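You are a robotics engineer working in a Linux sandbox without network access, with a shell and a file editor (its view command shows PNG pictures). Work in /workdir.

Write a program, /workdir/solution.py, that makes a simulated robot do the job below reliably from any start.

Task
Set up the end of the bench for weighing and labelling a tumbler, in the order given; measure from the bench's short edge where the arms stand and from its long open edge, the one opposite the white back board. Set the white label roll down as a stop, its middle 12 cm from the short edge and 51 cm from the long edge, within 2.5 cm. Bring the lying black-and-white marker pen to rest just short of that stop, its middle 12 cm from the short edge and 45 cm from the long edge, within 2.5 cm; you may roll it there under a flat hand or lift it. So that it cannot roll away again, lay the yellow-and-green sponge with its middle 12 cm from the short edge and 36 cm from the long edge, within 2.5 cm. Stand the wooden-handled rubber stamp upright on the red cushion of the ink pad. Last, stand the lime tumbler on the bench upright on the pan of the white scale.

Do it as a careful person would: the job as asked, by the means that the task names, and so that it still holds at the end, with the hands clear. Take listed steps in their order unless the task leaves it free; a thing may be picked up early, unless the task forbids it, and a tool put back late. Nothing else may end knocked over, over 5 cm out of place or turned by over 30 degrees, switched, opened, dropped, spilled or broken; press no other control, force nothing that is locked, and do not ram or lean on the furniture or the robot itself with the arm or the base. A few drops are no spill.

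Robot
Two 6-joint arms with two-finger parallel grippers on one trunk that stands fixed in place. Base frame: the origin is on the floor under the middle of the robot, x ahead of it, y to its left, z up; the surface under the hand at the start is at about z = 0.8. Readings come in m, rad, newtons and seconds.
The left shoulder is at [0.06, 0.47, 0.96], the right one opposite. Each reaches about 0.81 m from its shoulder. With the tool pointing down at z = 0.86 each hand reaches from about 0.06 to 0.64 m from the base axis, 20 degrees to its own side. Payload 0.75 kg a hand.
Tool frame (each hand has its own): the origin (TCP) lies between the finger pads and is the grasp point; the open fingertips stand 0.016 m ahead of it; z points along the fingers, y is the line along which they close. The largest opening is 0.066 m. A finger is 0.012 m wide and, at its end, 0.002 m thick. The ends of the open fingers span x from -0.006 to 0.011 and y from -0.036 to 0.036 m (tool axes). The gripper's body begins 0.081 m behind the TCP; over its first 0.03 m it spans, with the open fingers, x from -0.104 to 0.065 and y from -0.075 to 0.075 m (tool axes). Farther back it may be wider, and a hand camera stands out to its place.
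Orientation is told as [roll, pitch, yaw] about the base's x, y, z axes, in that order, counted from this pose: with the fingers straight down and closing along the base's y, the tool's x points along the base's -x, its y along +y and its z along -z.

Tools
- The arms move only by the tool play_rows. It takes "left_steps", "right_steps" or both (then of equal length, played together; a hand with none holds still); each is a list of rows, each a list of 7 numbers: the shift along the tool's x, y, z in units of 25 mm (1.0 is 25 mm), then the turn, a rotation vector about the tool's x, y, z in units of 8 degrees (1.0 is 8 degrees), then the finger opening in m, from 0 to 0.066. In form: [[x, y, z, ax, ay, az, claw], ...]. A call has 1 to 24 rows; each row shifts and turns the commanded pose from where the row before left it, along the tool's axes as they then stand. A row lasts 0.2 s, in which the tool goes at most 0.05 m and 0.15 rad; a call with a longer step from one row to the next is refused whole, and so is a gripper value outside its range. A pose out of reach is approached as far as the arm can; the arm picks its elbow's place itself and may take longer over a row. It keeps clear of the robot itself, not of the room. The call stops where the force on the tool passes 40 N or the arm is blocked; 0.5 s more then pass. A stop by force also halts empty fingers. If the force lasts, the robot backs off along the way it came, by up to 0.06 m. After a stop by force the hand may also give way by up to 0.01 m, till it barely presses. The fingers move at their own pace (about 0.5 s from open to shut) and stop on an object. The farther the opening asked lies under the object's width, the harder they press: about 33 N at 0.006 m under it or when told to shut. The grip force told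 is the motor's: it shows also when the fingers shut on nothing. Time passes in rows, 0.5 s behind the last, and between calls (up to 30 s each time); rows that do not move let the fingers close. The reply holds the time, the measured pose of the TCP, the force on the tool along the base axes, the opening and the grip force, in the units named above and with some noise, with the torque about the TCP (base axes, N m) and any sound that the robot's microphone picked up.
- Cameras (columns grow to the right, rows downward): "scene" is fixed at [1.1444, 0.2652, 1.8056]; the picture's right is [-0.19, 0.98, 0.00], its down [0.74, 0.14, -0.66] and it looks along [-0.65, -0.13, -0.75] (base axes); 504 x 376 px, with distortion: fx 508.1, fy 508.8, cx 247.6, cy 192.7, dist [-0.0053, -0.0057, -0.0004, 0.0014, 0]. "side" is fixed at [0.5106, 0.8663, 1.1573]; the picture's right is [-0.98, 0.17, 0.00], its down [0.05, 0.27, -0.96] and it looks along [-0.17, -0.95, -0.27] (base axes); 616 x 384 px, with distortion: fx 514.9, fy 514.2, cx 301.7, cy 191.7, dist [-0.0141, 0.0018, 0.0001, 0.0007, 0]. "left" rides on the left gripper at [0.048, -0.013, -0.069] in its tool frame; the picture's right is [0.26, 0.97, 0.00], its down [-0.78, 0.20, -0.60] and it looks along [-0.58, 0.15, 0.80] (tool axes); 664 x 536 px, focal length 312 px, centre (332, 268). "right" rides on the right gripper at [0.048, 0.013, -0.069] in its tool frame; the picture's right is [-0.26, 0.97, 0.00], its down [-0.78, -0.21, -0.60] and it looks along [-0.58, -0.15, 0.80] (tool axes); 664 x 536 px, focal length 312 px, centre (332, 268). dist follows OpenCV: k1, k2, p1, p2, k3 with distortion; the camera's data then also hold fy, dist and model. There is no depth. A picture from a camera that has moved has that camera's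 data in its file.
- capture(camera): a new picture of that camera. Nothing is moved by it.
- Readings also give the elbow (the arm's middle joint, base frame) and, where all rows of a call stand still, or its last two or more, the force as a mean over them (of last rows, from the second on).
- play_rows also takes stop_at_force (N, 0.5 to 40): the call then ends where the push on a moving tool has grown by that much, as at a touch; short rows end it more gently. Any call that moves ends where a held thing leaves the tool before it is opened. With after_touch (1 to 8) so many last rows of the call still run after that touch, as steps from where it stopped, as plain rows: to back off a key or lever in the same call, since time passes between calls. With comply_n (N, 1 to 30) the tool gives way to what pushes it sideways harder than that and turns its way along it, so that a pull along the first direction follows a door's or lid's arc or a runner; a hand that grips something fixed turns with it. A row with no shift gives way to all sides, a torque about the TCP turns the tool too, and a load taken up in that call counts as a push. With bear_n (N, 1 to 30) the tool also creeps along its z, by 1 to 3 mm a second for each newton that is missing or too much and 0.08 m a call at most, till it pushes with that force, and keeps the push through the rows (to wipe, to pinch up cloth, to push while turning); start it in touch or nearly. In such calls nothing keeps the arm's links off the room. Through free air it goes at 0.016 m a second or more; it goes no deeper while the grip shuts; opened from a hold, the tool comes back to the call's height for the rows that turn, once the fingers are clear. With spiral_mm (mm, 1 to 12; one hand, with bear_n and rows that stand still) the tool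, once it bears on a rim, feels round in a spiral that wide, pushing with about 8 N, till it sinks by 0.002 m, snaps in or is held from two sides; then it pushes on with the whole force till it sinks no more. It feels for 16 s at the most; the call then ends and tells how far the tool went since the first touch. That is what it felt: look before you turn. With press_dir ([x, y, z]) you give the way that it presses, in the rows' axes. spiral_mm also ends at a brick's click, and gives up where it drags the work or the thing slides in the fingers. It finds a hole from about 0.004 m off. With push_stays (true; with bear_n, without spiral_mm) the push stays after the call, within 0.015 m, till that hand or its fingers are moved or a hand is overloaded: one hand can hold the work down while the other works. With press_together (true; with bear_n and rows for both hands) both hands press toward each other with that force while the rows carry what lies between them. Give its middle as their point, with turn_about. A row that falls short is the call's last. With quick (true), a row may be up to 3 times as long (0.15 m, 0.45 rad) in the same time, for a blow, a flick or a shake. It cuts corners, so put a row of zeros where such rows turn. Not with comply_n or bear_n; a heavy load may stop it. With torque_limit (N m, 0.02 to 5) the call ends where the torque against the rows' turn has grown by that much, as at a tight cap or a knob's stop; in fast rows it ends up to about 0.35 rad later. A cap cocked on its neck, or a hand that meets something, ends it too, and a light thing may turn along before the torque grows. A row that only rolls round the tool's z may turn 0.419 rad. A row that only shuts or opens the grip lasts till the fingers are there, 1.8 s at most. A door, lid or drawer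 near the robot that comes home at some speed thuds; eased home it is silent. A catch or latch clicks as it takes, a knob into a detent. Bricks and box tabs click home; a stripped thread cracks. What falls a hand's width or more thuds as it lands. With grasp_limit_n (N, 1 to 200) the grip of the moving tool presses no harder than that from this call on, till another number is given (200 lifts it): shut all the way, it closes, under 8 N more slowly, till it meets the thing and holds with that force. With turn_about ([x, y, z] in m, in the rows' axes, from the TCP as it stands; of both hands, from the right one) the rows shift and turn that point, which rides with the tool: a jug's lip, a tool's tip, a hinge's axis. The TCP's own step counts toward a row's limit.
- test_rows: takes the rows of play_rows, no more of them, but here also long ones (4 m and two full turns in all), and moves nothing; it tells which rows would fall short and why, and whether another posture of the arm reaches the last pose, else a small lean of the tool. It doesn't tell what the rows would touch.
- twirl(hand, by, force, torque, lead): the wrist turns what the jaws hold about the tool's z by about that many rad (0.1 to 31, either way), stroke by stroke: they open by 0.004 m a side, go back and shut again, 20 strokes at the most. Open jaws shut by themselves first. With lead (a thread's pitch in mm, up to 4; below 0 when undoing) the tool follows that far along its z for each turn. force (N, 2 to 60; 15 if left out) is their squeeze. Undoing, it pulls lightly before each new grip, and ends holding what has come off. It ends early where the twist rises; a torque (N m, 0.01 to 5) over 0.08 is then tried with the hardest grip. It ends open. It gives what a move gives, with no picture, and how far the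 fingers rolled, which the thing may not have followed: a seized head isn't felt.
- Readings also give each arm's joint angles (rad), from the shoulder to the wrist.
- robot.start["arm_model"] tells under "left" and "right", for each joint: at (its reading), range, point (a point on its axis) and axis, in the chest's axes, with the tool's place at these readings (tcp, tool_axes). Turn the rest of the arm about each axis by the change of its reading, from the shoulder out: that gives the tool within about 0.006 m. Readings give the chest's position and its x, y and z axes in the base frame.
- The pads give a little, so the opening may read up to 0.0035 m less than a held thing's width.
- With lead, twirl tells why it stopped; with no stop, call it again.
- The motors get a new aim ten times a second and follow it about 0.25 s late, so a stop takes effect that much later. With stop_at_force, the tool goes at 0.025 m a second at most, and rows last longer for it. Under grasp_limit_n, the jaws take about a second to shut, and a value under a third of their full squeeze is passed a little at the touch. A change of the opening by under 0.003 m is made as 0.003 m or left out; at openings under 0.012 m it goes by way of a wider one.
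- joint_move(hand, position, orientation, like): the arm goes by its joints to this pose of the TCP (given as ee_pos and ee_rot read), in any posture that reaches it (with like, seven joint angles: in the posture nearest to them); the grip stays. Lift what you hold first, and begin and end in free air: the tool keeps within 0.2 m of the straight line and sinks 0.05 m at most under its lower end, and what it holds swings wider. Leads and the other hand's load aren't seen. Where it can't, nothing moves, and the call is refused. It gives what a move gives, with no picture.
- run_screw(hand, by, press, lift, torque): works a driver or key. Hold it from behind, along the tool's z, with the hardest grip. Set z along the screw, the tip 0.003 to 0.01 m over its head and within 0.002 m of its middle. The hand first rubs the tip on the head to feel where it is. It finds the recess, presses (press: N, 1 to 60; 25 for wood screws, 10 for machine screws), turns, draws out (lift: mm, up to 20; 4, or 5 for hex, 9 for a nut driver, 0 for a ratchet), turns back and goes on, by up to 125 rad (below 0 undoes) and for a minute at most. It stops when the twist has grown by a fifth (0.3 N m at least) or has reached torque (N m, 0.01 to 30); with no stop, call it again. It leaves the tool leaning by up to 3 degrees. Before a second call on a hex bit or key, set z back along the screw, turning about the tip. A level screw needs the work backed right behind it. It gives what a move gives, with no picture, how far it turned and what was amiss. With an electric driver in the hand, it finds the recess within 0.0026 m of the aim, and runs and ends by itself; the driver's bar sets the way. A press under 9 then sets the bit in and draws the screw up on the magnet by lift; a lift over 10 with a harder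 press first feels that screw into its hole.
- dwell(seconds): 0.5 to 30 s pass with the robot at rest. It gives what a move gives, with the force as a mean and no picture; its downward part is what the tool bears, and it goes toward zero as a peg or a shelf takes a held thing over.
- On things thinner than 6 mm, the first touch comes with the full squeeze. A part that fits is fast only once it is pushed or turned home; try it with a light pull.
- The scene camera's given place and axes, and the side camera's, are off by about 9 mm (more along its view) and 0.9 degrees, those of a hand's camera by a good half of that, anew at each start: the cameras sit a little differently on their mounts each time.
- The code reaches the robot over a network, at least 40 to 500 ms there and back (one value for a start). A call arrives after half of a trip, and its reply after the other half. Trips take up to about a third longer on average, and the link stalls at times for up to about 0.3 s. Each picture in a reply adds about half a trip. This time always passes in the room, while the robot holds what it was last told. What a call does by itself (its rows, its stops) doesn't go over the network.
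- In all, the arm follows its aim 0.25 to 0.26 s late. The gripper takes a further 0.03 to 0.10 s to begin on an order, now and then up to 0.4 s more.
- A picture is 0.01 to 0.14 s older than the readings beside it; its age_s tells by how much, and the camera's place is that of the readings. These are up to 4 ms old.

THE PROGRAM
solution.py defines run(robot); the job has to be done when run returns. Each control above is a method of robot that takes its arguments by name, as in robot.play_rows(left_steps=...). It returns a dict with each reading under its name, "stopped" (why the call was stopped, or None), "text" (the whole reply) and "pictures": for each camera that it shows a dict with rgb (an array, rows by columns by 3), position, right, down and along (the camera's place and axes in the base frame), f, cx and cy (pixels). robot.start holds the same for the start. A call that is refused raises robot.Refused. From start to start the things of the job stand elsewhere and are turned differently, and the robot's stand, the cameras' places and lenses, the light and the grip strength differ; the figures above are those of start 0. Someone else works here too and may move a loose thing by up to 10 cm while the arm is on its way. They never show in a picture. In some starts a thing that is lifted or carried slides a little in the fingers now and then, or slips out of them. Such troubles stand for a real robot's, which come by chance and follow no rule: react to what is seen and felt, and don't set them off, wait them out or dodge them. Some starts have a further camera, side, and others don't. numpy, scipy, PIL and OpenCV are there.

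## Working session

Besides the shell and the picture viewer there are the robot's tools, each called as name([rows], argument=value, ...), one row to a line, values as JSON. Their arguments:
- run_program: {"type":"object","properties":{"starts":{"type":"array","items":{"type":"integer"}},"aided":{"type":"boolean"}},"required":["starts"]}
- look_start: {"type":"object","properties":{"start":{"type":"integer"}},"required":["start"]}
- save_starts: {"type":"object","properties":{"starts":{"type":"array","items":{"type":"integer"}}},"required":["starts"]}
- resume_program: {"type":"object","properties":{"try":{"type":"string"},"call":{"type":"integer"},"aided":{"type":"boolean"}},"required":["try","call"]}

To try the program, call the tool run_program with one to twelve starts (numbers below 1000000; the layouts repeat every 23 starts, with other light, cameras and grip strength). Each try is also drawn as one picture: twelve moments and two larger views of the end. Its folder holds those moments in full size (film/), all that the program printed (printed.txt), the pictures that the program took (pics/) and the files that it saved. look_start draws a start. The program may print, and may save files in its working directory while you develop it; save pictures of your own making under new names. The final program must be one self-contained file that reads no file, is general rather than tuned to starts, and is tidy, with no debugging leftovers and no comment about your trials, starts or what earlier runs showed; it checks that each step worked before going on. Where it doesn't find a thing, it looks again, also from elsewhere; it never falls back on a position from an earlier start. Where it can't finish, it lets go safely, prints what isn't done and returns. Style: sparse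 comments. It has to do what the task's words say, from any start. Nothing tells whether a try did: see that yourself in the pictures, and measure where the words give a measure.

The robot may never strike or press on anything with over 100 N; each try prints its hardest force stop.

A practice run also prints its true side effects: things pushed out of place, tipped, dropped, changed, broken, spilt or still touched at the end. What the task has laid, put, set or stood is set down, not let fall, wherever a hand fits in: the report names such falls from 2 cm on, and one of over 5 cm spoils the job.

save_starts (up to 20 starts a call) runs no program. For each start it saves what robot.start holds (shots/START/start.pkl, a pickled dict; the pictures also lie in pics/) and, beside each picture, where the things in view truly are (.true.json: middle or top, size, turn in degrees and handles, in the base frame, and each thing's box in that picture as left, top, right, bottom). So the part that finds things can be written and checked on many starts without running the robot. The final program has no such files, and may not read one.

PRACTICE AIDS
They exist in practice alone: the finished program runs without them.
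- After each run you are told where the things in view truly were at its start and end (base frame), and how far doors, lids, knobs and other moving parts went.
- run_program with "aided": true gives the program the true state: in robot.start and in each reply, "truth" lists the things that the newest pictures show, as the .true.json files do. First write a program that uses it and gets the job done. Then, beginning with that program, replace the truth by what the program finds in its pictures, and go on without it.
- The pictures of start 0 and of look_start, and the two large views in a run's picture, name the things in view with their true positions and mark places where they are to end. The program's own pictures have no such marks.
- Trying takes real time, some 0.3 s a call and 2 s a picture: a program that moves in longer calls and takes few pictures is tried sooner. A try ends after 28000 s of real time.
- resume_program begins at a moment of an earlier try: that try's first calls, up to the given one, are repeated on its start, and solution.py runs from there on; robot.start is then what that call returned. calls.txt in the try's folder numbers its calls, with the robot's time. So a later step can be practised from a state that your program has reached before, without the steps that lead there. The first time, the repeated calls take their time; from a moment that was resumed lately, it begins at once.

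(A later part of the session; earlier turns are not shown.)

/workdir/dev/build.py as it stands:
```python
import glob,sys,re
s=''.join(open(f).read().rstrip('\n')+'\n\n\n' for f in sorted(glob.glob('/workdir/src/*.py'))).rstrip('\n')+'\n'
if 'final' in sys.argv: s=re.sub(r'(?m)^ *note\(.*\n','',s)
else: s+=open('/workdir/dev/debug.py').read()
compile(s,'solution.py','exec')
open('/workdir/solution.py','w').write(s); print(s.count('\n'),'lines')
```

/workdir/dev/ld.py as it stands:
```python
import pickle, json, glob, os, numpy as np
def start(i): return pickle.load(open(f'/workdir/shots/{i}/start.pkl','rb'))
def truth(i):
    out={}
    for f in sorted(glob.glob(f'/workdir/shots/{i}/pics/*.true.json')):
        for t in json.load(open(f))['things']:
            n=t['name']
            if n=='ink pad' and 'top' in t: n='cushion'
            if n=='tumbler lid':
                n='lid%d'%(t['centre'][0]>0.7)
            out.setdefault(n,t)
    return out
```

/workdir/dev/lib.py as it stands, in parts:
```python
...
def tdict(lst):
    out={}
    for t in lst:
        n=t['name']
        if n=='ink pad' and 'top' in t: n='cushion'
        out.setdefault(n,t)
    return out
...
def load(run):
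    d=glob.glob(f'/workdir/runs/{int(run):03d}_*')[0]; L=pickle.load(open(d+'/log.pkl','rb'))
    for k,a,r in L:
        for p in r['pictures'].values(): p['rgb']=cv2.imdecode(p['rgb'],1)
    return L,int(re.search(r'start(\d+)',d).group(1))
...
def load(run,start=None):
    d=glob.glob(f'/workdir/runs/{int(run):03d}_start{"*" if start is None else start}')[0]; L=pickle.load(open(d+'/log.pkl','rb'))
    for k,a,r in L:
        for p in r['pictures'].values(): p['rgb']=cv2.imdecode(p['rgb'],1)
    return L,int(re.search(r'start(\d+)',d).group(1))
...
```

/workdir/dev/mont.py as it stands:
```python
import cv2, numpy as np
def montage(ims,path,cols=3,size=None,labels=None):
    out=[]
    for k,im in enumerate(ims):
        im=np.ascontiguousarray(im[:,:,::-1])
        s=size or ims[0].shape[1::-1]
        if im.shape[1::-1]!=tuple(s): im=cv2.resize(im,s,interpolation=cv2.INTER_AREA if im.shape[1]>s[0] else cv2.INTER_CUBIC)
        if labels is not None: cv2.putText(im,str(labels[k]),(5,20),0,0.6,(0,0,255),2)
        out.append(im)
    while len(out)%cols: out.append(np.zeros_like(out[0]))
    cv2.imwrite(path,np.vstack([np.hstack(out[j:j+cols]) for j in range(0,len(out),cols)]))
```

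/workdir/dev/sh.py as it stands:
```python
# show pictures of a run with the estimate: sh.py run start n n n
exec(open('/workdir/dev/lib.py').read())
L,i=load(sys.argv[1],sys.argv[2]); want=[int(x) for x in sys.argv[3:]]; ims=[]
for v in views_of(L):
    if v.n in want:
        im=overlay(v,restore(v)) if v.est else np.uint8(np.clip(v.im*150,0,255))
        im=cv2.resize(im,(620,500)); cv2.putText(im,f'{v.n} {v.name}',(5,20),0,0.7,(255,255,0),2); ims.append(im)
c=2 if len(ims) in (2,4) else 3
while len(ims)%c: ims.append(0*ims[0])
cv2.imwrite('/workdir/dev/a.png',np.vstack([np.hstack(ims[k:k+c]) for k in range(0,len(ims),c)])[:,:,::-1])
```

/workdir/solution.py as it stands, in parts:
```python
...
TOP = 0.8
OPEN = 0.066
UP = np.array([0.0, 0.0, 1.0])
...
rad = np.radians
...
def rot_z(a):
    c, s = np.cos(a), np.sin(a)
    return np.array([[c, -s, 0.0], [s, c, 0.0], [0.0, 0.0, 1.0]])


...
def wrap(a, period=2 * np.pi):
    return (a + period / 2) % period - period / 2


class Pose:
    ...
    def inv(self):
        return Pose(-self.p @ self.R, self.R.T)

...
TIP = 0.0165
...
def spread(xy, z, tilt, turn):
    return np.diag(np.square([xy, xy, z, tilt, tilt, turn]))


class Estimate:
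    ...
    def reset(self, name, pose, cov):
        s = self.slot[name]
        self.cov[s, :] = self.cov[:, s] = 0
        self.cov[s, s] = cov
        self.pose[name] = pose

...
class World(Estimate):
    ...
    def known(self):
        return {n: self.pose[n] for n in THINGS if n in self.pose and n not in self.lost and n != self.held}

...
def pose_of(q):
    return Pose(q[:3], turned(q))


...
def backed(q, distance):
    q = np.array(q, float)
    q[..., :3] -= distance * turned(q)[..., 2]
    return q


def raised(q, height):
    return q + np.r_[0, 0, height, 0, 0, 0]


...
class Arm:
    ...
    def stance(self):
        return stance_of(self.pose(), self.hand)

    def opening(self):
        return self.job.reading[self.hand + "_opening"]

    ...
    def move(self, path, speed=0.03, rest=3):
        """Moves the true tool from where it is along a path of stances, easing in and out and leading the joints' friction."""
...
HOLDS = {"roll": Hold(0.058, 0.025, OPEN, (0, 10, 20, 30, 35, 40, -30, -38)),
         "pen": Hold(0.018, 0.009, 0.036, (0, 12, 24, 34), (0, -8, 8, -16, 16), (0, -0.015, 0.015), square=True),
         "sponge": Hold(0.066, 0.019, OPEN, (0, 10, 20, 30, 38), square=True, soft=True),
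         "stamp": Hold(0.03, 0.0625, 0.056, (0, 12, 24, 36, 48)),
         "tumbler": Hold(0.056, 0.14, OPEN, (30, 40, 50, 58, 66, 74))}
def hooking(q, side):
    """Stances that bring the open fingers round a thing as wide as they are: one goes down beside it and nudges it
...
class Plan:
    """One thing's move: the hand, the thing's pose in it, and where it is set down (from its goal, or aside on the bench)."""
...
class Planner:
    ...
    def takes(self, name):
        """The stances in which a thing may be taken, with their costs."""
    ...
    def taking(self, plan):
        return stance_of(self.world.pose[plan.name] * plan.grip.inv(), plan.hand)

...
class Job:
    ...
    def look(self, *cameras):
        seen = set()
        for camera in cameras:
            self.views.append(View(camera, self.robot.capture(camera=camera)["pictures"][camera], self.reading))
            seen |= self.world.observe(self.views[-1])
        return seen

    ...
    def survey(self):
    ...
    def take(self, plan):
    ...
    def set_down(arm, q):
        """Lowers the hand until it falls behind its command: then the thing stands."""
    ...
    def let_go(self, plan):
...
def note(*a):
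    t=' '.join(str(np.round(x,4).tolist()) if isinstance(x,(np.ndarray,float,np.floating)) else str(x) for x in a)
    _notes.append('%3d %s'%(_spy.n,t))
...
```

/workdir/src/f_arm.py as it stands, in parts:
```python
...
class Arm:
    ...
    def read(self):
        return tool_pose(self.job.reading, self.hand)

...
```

View /workdir/dev/a.png

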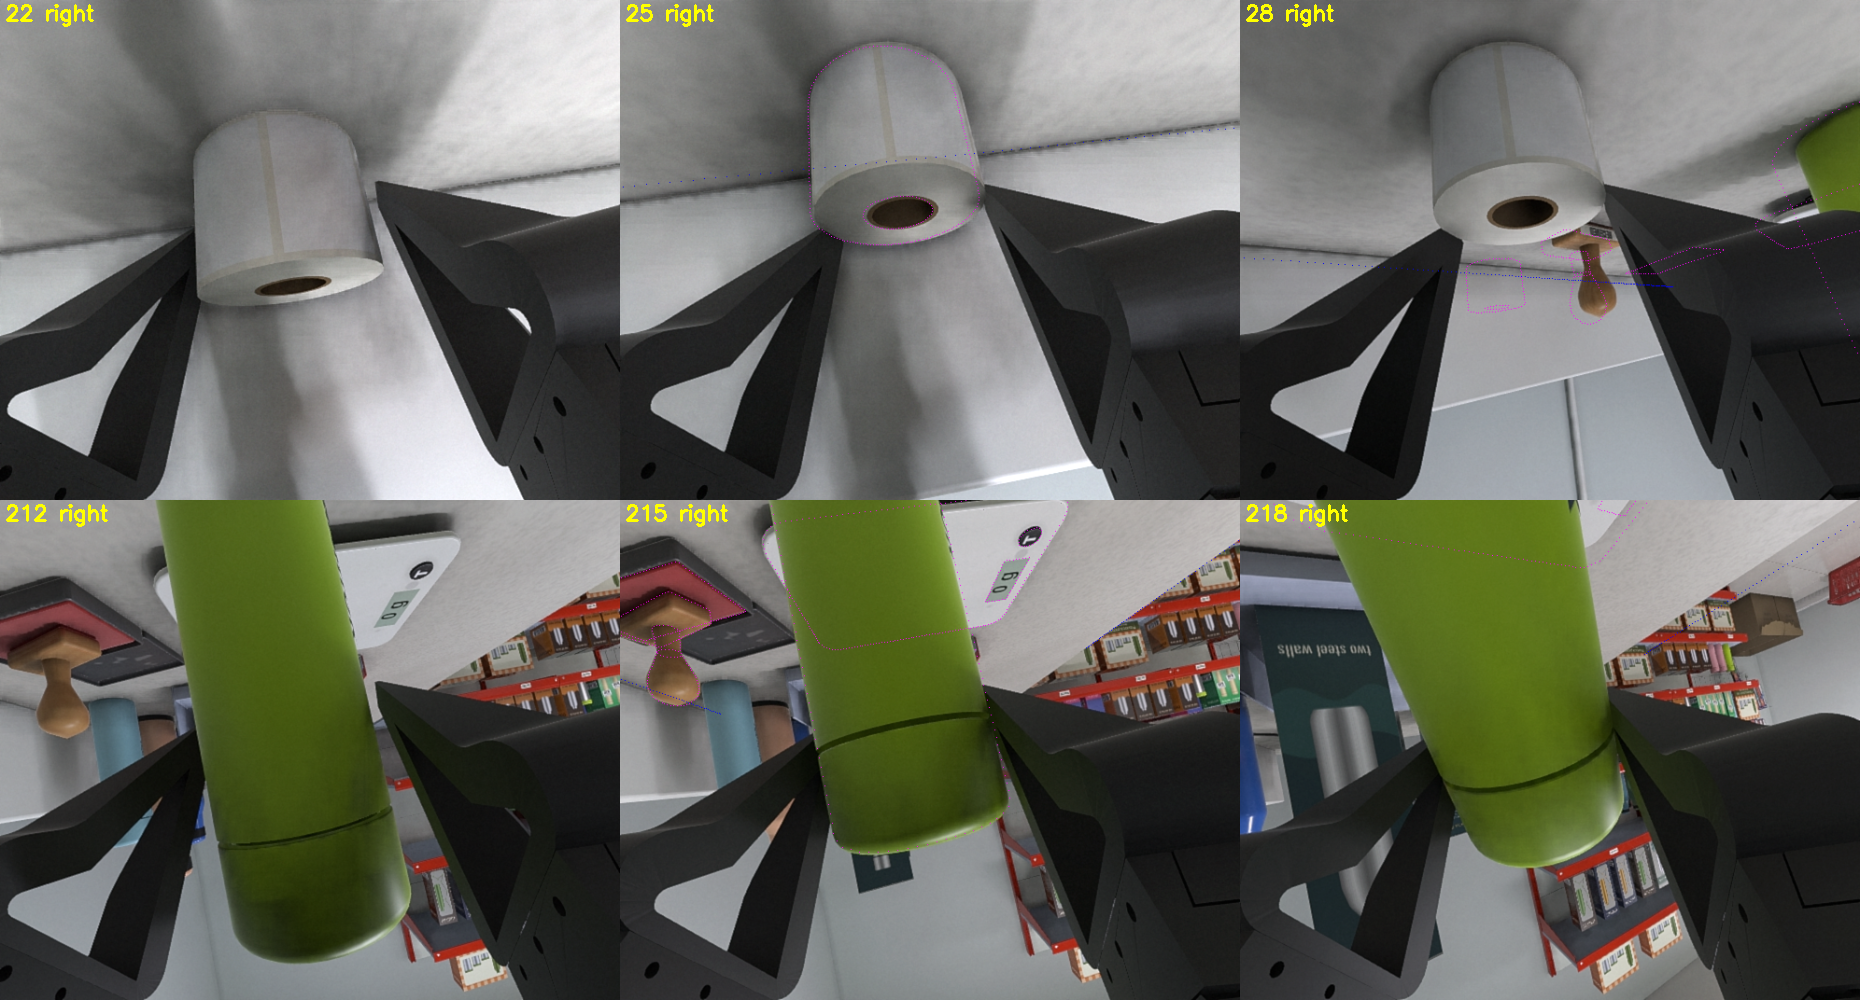

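```bash
cd /workdir && python - <<'E'
exec(open('/workdir/dev/lib.py').read())
for st in (0,10):
  L,_=load(9,st); on=0
  for n,(k,a,r) in enumerate(L):
    if k!='play_rows' or 'left_steps' not in a: continue
    if 0.04<r['left_opening']<0.05: on=5
    if on>0:
        on-=1
        t=tdict(r['truth']).get('sponge',{})
        print(n,len(a['left_steps']),r['clock'],r['left_ee_pos'],r['left_ee_rot'],r['left_opening'],r['left_gripper_force'],t.get('centre'),t.get('corners'),t.get('top_z'))
E
python dev/sh.py 9 0 78 80 82 84 91 99
```

```text
85 3 187.0 [0.4444, 0.3235, 0.8219] [-0.045, -0.087, 0.11] 0.0456 6.4 [0.441, 0.318, 0.816] [[0.486, 0.347, 0.829], [0.399, 0.35, 0.819], [0.395, 0.29, 0.829], [0.483, 0.286, 0.803]] 0.832
86 9 190.2 [0.4458, 0.323, 0.8493] [-0.047, -0.093, 0.112] 0.0456 5.9 [0.442, 0.318, 0.843] [[0.488, 0.347, 0.83], [0.401, 0.351, 0.83], [0.397, 0.29, 0.855], [0.484, 0.286, 0.83]] 0.86
88 24 196.5 [0.3407, 0.0483, 0.8491] [-0.038, -0.094, 0.012] 0.0456 5.7 [0.333, 0.037, 0.841] [[0.381, 0.062, 0.853], [0.294, 0.073, 0.853], [0.285, 0.013, 0.828], [0.371, 0.001, 0.829]] 0.857
89 5 198.3 [0.3536, 0.0426, 0.8497] [-0.03, -0.094, 0.1] 0.0456 5.3 [0.346, 0.031, 0.841] [[0.392, 0.06, 0.854], [0.304, 0.063, 0.853], [0.301, 0.002, 0.828], [0.388, -0.002, 0.829]] 0.858
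92 9 202.4 [0.3545, 0.0562, 0.835] [0.0, -0.105, 0.106] 0.0456 5.2 [0.347, 0.045, 0.827] [[0.392, 0.074, 0.814], [0.305, 0.078, 0.814], [0.301, 0.016, 0.838], [0.389, 0.013, 0.814]] 0.843
93 4 204.1 [0.3543, 0.0548, 0.8345] [-0.005, -0.106, 0.106] 0.0456 5.4 [0.347, 0.044, 0.826] [[0.392, 0.073, 0.814], [0.305, 0.076, 0.813], [0.301, 0.015, 0.838], [0.389, 0.011, 0.814]] 0.843
94 11 207.1 [0.3549, 0.0533, 0.8221] [-0.012, -0.115, 0.108] 0.0456 6.0 [0.347, 0.042, 0.816] [[0.392, 0.071, 0.803], [0.305, 0.075, 0.803], [0.301, 0.013, 0.829], [0.389, 0.01, 0.803]] 0.832
95 2 208.4 [0.355, 0.0534, 0.822] [-0.01, -0.115, 0.108] 0.0456 6.5 [0.347, 0.042, 0.816] [[0.392, 0.071, 0.803], [0.305, 0.075, 0.803], [0.301, 0.013, 0.829], [0.389, 0.01, 0.803]] 0.832
96 3 210.0 [0.355, 0.0533, 0.8222] [-0.01, -0.115, 0.108] 0.0657 0.0 [0.347, 0.042, 0.816] [[0.393, 0.07, 0.803], [0.304, 0.073, 0.829], [0.301, 0.014, 0.803], [0.391, 0.01, 0.817]] 0.832
97 8 212.5 [0.3485, 0.0549, 0.8544] [-0.002, -0.113, 0.107] 0.0657 0.1 [0.346, 0.045, 0.82] [[0.391, 0.074, 0.808], [0.302, 0.077, 0.811], [0.3, 0.015, 0.831], [0.39, 0.012, 0.828]] 0.839
98 9 215.1 [0.3419, 0.054, 0.8946] [-0.002, -0.113, 0.105] 0.0657 0.1 [0.34, 0.048, 0.854] [[0.386, 0.017, 0.853], [0.384, 0.082, 0.847], [0.294, 0.08, 0.854], [0.296, 0.015, 0.86]] 0.88
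100 22 222.2 [0.3358, 0.4306, 1.1514] [-0.075, -0.007, -1.202] 0.0657 0.0 [0.336, 0.16, 0.816] [[0.389, 0.168, 0.803], [0.308, 0.207, 0.829], [0.283, 0.152, 0.817], [0.364, 0.114, 0.829]] 0.832
84 3 155.5 [0.5721, 0.0502, 0.8288] [-0.035, -0.681, 0.021] 0.0462 6.2 [0.574, 0.055, 0.817] [[0.619, 0.085, 0.804], [0.531, 0.088, 0.804], [0.529, 0.026, 0.803], [0.616, 0.023, 0.804]] 0.833
85 9 158.4 [0.572, 0.0499, 0.8522] [-0.037, -0.681, 0.025] 0.0462 5.2 [0.575, 0.055, 0.838] [[0.617, 0.023, 0.826], [0.62, 0.084, 0.826], [0.532, 0.087, 0.826], [0.53, 0.025, 0.824]] 0.855
87 21 163.4 [0.3482, -0.113, 0.8544] [-0.014, -0.703, -0.417] 0.0462 6.0 [0.353, -0.107, 0.842] [[0.407, -0.099, 0.831], [0.328, -0.06, 0.829], [0.299, -0.114, 0.852], [0.378, -0.154, 0.831]] 0.859
90 6 165.8 [0.3453, -0.1154, 0.8407] [-0.03, -0.682, -0.403] 0.0462 6.2 [0.35, -0.109, 0.828] [[0.403, -0.101, 0.816], [0.324, -0.062, 0.815], [0.296, -0.117, 0.84], [0.375, -0.156, 0.816]] 0.845
91 5 167.3 [0.3462, -0.1142, 0.8354] [-0.025, -0.677, -0.405] 0.0462 5.3 [0.351, -0.108, 0.823] [[0.404, -0.1, 0.811], [0.325, -0.061, 0.811], [0.297, -0.116, 0.835], [0.376, -0.155, 0.811]] 0.84
92 10 169.9 [0.3475, -0.1155, 0.8258] [-0.039, -0.693, -0.398] 0.0465 6.4 [0.352, -0.109, 0.816] [[0.405, -0.101, 0.817], [0.325, -0.062, 0.803], [0.298, -0.117, 0.803], [0.377, -0.155, 0.829]] 0.832
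93 2 170.9 [0.3486, -0.1146, 0.8252] [-0.028, -0.7, -0.408] 0.0465 6.8 [0.352, -0.109, 0.816] [[0.406, -0.101, 0.829], [0.326, -0.062, 0.803], [0.299, -0.117, 0.803], [0.378, -0.155, 0.803]] 0.832
94 3 172.2 [0.35, -0.1137, 0.8243] [-0.026, -0.698, -0.407] 0.0661 0.1 [0.353, -0.107, 0.816] [[0.407, -0.099, 0.803], [0.326, -0.061, 0.829], [0.3, -0.115, 0.803], [0.381, -0.153, 0.803]] 0.832
95 8 174.4 [0.3263, -0.1017, 0.8429] [-0.005, -0.689, -0.421] 0.0661 0.0 [0.35, -0.103, 0.816] [[0.403, -0.093, 0.829], [0.321, -0.058, 0.803], [0.297, -0.113, 0.829], [0.38, -0.148, 0.817]] 0.832
96 9 176.7 [0.3039, -0.0936, 0.8747] [-0.005, -0.693, -0.42] 0.0661 0.0 [0.35, -0.103, 0.816] [[0.403, -0.093, 0.829], [0.321, -0.058, 0.803], [0.297, -0.113, 0.829], [0.38, -0.148, 0.817]] 0.832
98 24 183.5 [0.3238, 0.4176, 1.158] [-0.031, -0.052, -1.298] 0.0661 0.1 [0.35, -0.103, 0.816] [[0.403, -0.093, 0.829], [0.321, -0.058, 0.803], [0.297, -0.113, 0.829], [0.38, -0.148, 0.817]] 0.832
```

View /workdir/dev/a.png

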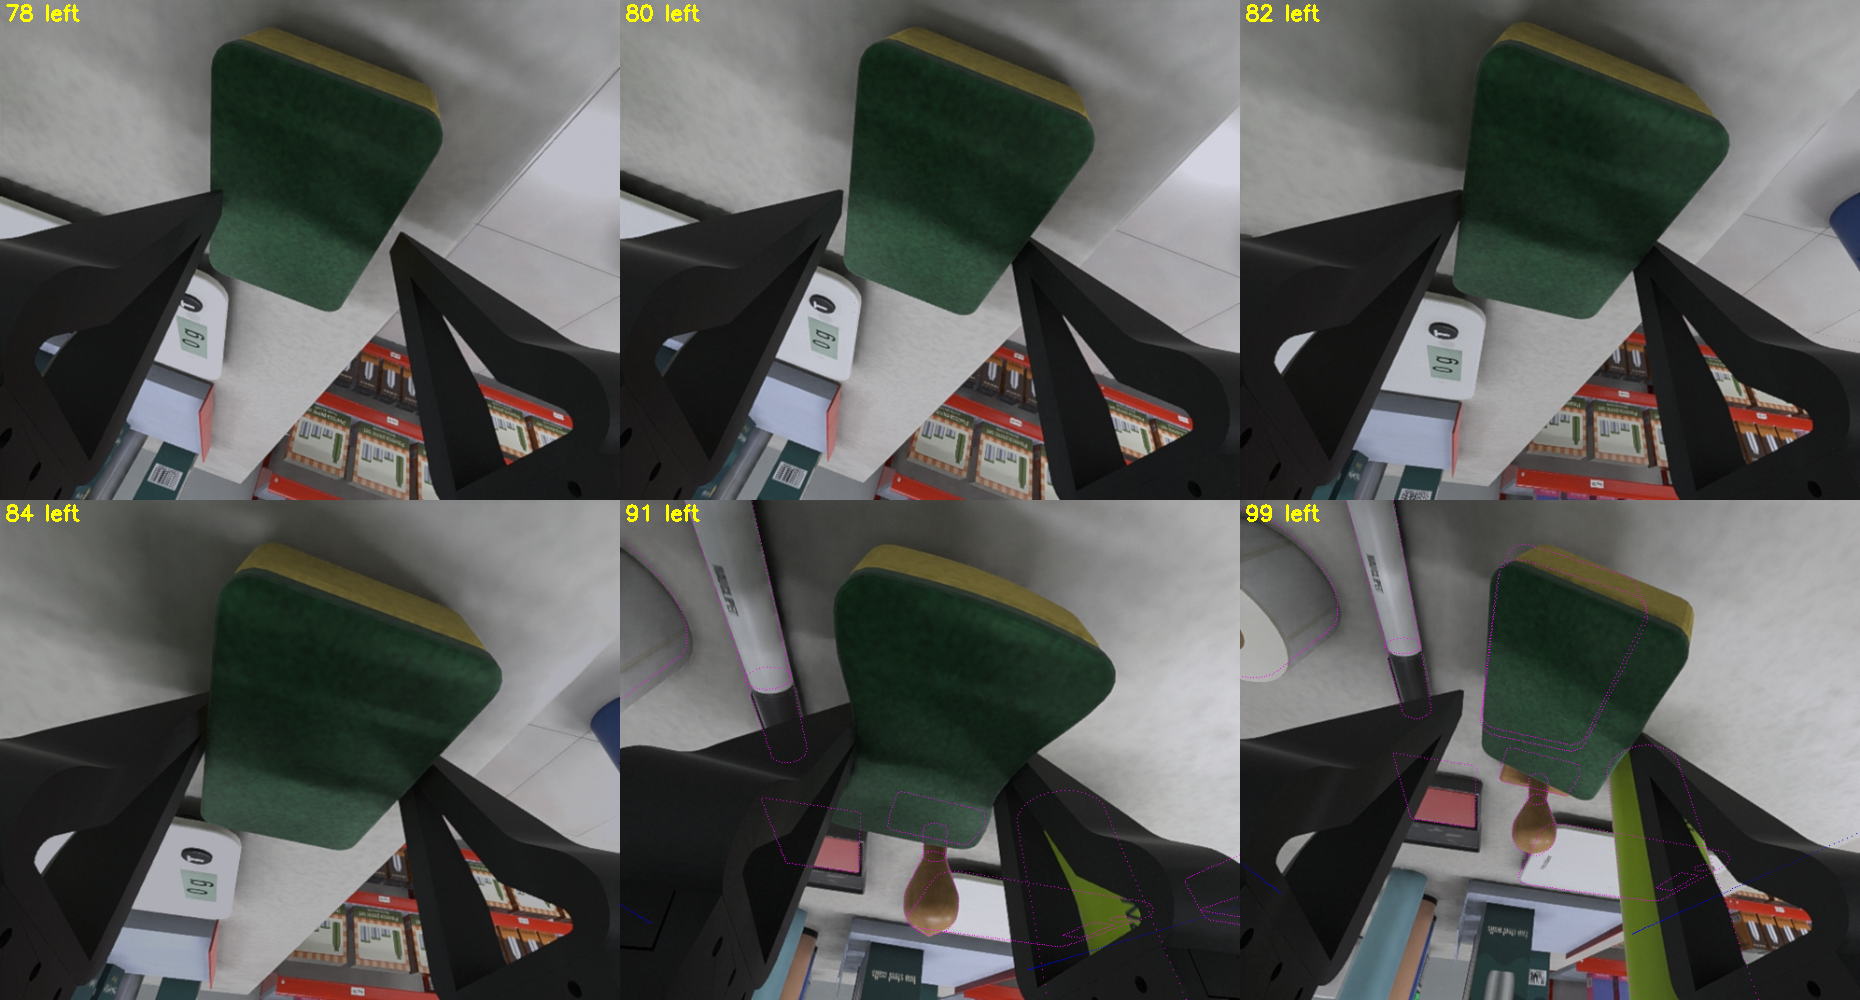

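```bash
cd /workdir && cat > dev/x_sponge.py <<'E'

def _truth(job):
    for t in job.reading['truth']:
        if t['name']=='sponge': return np.r_[t['centre'],t['top_z']]
    return np.full(4,np.nan)
def _run(robot):
    job=Job(robot); job.survey(); W=job.world; P=job.planner; arm=job.arms['left']; hold=HOLDS['sponge']
    rng=np.random.default_rng(1)
    grip0=Arm.grip
    def grip(s,o,**k):
        try: grip0(s,o,**k)
        except Slip: note('false slip')
    Arm.grip=grip
    res=[]
    for rep in range(3):
      for height,angle,speed in ((0.019,90,0.01),(0.019,25,0.01),(0.027,90,0.01),(0.027,20,0.01),(0.019,90,0.045),(0.019,-25,0.01)):
        pitch=(10,30,20)[rep]
        hold.height=height
        pose=W.pose['sponge']; hold.pitches=rad([pitch]); takes,_=P.takes('sponge')
        q=min(takes,key=lambda q:abs(wrap(q[3])))
        plan=Plan('sponge','left',pose_of(q).inv()*pose,Pose(),False,W.known())
        P.outdated=lambda p:False
        def approach(plan,height=height):
            q=P.taking(plan); path=hooking(raised(q,0.019-height),1 if rng.random()<2 and W.pose['sponge'].p[1]>Y0 else -1); path[-1,2]+=height-0.019; return path
        if not res: Y0=pose.p[1]; X0=pose.p[0]
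        P.approach=approach
        try: job.take(plan)
        except Mishap as m:
            print('take',m); job.let_go(plan); job.look('left'); continue
        q=arm.stance(); arm.move(raised(q,0.02),0.01); ok=_truth(job)[2]
        q[:2]+=np.array([X0,Y0])-_truth(job)[:2]; q[3]-=wrap(W.pose['sponge'].yaw,np.pi)
        arm.move(raised(q,0.01),0.01); job.set_down(arm,q)
        a=_truth(job); pose=arm.pose()*plan.grip
        arm.grip(OPEN); W.held=None; W.reset('sponge',Pose([*pose.p[:2],TOP],rot_z(pose.yaw)),spread(0.01,0.0003,0.003,0.1))
        out=[]
        for k in range(4):
            q=arm.stance(); tip=pose_of(q)([0.0085,0,TIP])[2]; rise=TOP+0.032+0.003-tip
            back=-np.array([np.cos(q[3]),np.sin(q[3]),0])*rise/np.tan(rad(angle))
            e=q+np.r_[back+rise*UP,0,0,0]
            arm.move([e,raised(e,0.015)],speed)
            b=_truth(job); out.append((1000*(b-a)).round().astype(int).tolist())
            if b[3]<0.836: break
            arm.move([e,q],0.01); arm.grip(0.05); arm.grip(OPEN)
        res.append(out); print('h',height,'ang',angle,'v',speed,'p',pitch,'lift %.3f'%ok,'open',arm.opening(),out)
        arm.move(backed(arm.stance(),0.05)); job.look('left')
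E
python dev/build.py && cat dev/x_sponge.py >> solution.py
```

```text
1478 lines
```

run_program(starts=[3,16], aided=true)

```text
start 3: the program ran to its end; ended at 114 s after 53 calls; force stops 0; side effects: sponge is still touched; picture: runs/010_start3/film.png
truly, at the start (base frame, m): label roll middle [0.395, -0.317, 0.822], turned 14.0 degrees; marker pen middle [0.431, 0.001, 0.809], turned 0.0 degrees; sponge middle [0.427, 0.164, 0.816]; rubber stamp middle [0.472, -0.252, 0.839], turned 116.0 degrees; ink pad top [0.655, -0.299, 0.814], turned -57.0 degrees; lime travel tumbler middle [0.491, -0.109, 0.897], turned 90.0 degrees; kitchen scale pan top [0.652, -0.048, 0.818], turned -180.0 degrees; tumbler lid middle [0.491, -0.109, 0.985], turned 90.0 degrees; kitchen scale tare button middle [0.597, 0.056, 0.819], slid to -0.0 (shut 0.0, open 0.002); ink pad middle [0.685, -0.279, 0.808], turned -57.0 degrees; kitchen scale middle [0.652, -0.03, 0.809], turned -180.0 degrees; tumbler lid middle [0.827, -0.3, 0.985], turned 180.0 degrees
truly, at the end (base frame, m): label roll middle [0.395, -0.317, 0.822], turned 14.0 degrees; marker pen middle [0.431, 0.001, 0.809], turned 0.0 degrees; sponge middle [0.43, 0.159, 0.816]; rubber stamp middle [0.472, -0.252, 0.839], turned 116.0 degrees; ink pad top [0.655, -0.299, 0.814], turned -57.0 degrees; lime travel tumbler middle [0.491, -0.109, 0.897], turned 90.0 degrees; kitchen scale pan top [0.652, -0.048, 0.818], turned -180.0 degrees; kitchen scale tare button middle [0.597, 0.056, 0.819], slid to -0.0 (shut 0.0, open 0.002); kitchen scale middle [0.652, -0.03, 0.809], turned -180.0 degrees; tumbler lid middle [0.491, -0.109, 0.985], turned 90.0 degrees
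truly, parts that move: kitchen scale tare button slides from 0 (shut) to 2 (open) mm: -0 at the start, -0 to -0 on the way, -0 at the end; top drawer unit drawer slides from 0 (shut) to 455 (open) mm: 0 at the start, 0 to 0 on the way, 0 at the end
h 0.019 ang 90 v 0.01 p 10 lift 0.831 open 0.0658 [[0, 0, 0, 0]]
Traceback (most recent call last):
  File "solution.py", line 1474, in run
    try: _run(_spy)
         ~~~~^^^^^^
  File "solution.py", line 1508, in _run
    q=arm.stance(); arm.move(raised(q,0.02),0.01); ok=_truth(job)[2]
                    ~~~~~~~~^^^^^^^^^^^^^^^^^^^^^
  File "solution.py", line 1066, in move
    self.play(aims, rest)
    ~~~~~~~~~^^^^^^^^^^^^
  File "solution.py", line 1048, in play
    raise (Slip if "left the tool" in stopped else Mishap)(stopped.split(";")[0])
<run_path>.Slip: stopped in row 1 (left hand): the held thing left the tool

calls 53 pictures 20 cpu 13

start 16: the program ran to its end; ended at 24 s after 12 calls; force stops 0; side effects: none; picture: runs/010_start16/film.png
truly, at the start (base frame, m): label roll middle [0.418, -0.2, 0.822], turned -135.0 degrees; marker pen middle [0.365, 0.101, 0.809], turned 0.0 degrees; sponge middle [0.434, 0.207, 0.816]; rubber stamp middle [0.441, -0.284, 0.839], turned -174.0 degrees; ink pad top [0.605, -0.26, 0.814], turned -173.0 degrees; lime travel tumbler middle [0.493, -0.058, 0.897], turned -79.0 degrees; kitchen scale pan top [0.628, -0.048, 0.818], turned -180.0 degrees; tumbler lid middle [0.493, -0.058, 0.985], turned -79.0 degrees; kitchen scale tare button middle [0.573, 0.056, 0.819], slid to -0.0 (shut 0.0, open 0.002); kitchen scale middle [0.628, -0.03, 0.809], turned -180.0 degrees; ink pad middle [0.609, -0.295, 0.808], turned -173.0 degrees
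truly, at the end (base frame, m): label roll middle [0.418, -0.2, 0.822], turned -135.0 degrees; bench top top [0.95, -0.14, 0.8], turned -90.0 degrees; marker pen middle [0.365, 0.101, 0.809], turned 0.0 degrees; sponge middle [0.434, 0.207, 0.816]; rubber stamp middle [0.441, -0.284, 0.839], turned -174.0 degrees; ink pad top [0.605, -0.26, 0.814], turned -173.0 degrees; lime travel tumbler middle [0.493, -0.058, 0.897], turned -79.0 degrees; kitchen scale pan top [0.628, -0.048, 0.818], turned -180.0 degrees; tumbler lid middle [0.493, -0.058, 0.985], turned -79.0 degrees
truly, parts that move: kitchen scale tare button slides from 0 (shut) to 2 (open) mm: -0 at the start, -0 to -0 on the way, -0 at the end
y(); W=job.world; P=job.planner; arm=job.arms['left']; hold=HOLDS['sponge']
                    ~~~~~~~~~~^^
  File "solution.py", line 1337, in survey
    self.find(*THINGS)
    ~~~~~~~~~^^^^^^^^^
  File "solution.py", line 1347, in find
    self.peer(hand, *spot)
    ~~~~~~~~~^^^^^^^^^^^^^
  File "solution.py", line 1321, in peer
    self.travel(hand, Room(self.world, hand).viewpoint([x, y, TOP], rad(yaw)))
    ~~~~~~~~~~~^^^^^^^^^^^^^^^^^^^^^^^^^^^^^^^^^^^^^^^^^^^^^^^^^^^^^^^^^^^^^^^
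  File "solution.py", line 1313, in travel
    raise Mishap("no clear way")
<run_path>.Mishap: no clear way

calls 12 pictures 7 cpu 11
```

```bash
cd /workdir && tail -32 runs/010_start3/notes.txt | cut -c1-160 | head -24; cat runs/010_start16/notes.txt | head -20; python - <<'E'
exec(open('/workdir/dev/lib.py').read())
L,_=load(10,3)
for n,(k,a,r) in list(enumerate(L))[46:]:
    if k=='play_rows':
        t=tdict(r['truth']).get('sponge',{})
        print(n,len(a['left_steps']),r['clock'],r['left_ee_pos'],r['left_opening'],r['left_gripper_force'],t.get('centre'),t.get('top_z'),r['stopped'])
E
python dev/sh.py 10 16 0 2 4 6 8 10 11 12
```

```text
 32   set [-0.0978, 0.8051, 2.1, 9.7705, 11.8719, -0.3608]
 35     move 0.01 [0.0, 0.0, 45.6] miss [0.6, -1.4, 5.9, -0.5, -0.1, -0.3]
 36     move 0.03 [-9.3, 0.4, 49.1] miss [-0.7, -1.2, 0.1, 0.0, 0.0, 0.0]
 37   look left pespsc [0, -5, 2] [-2.9, 1.2, -3.2]
 38     move 0.03 [-4.1, -24.3, 5.7] miss [1.3, 1.3, -3.8, 0.5, -0.0, 0.1]
 39   look left spsc [-2, -4, 0] [-3.5, 1.9, -3.5]
 40     move 0.012 [13.2, 33.2, -59.3] miss [0.1, 0.1, 1.2, -0.6, -0.5, -0.2]
 41   look left sp [2, -2, 3] [-2.0, 0.9, -3.4]
 42     move 0.012 [-4.8, -1.0, -2.2] miss [0.5, 1.4, -1.1, 0.1, 0.3, 0.2]
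 43     move 0.012 [0.5, 1.4, -1.1] miss [0.0, 0.4, -1.4, 0.3, 0.1, 0.2]
 44     move 0.004 [0.0, 0.4, -18.4] miss [-1.2, -1.0, 0.2, 0.3, -0.2, -0.2]
 46     move 0.004 [-1.0, -9.0, 0.2] miss [0.5, -1.0, 0.7, -0.2, 0.2, 0.0]
 48     move 0.004 [0.7, -7.4, -6.8] miss [-0.2, 1.2, -0.9, -0.0, 0.1, -0.1]
 50     move 0.007 [-0.1, 0.2, -14.9] miss [-0.0, 0.3, -0.3, -0.3, -0.1, 0.2]
 52   STOPPED stopped in row 2 (left hand): the held thing left the tool; the commanded pose is now the measured one
 52 false slip
 52   gripped 0.0381 8.9 [-0.5479, -0.0346, 1.2237, -1.9809, 3.8479, 3.9943]
 53   STOPPED stopped in row 1 (left hand): the held thing left the tool; the commanded pose is now the measured one
 53 Traceback (most recent call last):
  File "solution.py", line 1474, in run
    try: _run(_spy)
         ~~~~^^^^^^
  File "solution.py", line 1508, in _run
    q=arm.stance(); arm.move(raised(q,0.02),0.01); ok=_truth(job)[2]
  0   look scene ROPESPSTPATU
  0   look side ropesppatu
  0   look left pesp [1, -4, -3] [3.4, -3.1, -3.8]
  0   look right ropestpa [-3, 3, 6] [0.4, -0.9, -2.1]
  1     move 0.03 [10.2, 1.3, -13.0] miss [0.1, -0.2, 1.6, 0.3, -0.5, 0.3]
  2   look right ropestpatu [-2, 2, 6] [0.4, -0.9, -2.0]
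  3     move 0.03 [-22.7, -262.0, 62.7] miss [-2.3, 1.8, 0.5, -1.0, 0.1, 0.0]
  4   look right ropespstpatu [-2, -4, 6] [-0.0, -0.9, -2.2]
  5     move 0.03 [31.9, 141.2, 74.2] miss [-0.0, -1.2, 3.5, -0.1, -0.5, 0.2]
  6   look left sp [1, -5, 5] [4.0, -3.1, -4.0]
  7     move 0.03 [-106.4, 31.4, -4.8] miss [-0.3, 0.3, -2.0, -0.0, 0.1, -0.5]
  8   look left pesp [-5, -4, 2] [3.1, -4.5, -3.0]
  9     move 0.03 [61.8, 179.8, 61.8] miss [-2.3, -1.4, 3.7, 1.1, -0.2, 0.2]
 10   look left rospstpatu [-1, 14, 9] [3.4, -1.6, -3.9]
 11   look scene ropespstpatu
 12   look side ropesppatu
 12 Traceback (most recent call last):
  File "solution.py", line 1474, in run
    try: _run(_spy)
         ~~~~^^^^^^
46 9 101.7 [0.4302, 0.1714, 0.8419] 0.0661 0.1 [0.429, 0.165, 0.816] 0.832 None
48 15 106.3 [0.4311, 0.1628, 0.836] 0.0658 0.0 [0.429, 0.159, 0.816] 0.832 None
50 9 109.6 [0.431, 0.1627, 0.8214] 0.0658 0.1 [0.429, 0.159, 0.816] 0.832 None
52 3 112.2 [0.4315, 0.163, 0.8199] 0.0381 8.9 [0.429, 0.159, 0.816] 0.833 stopped in row 2 (left hand): the held thing left the tool; the commanded pose is now the measured one
53 9 113.5 [0.4316, 0.1628, 0.8201] 0.0465 5.3 [0.43, 0.159, 0.816] 0.832 stopped in row 1 (left hand): the held thing left the tool; the commanded pose is now the measured one
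```

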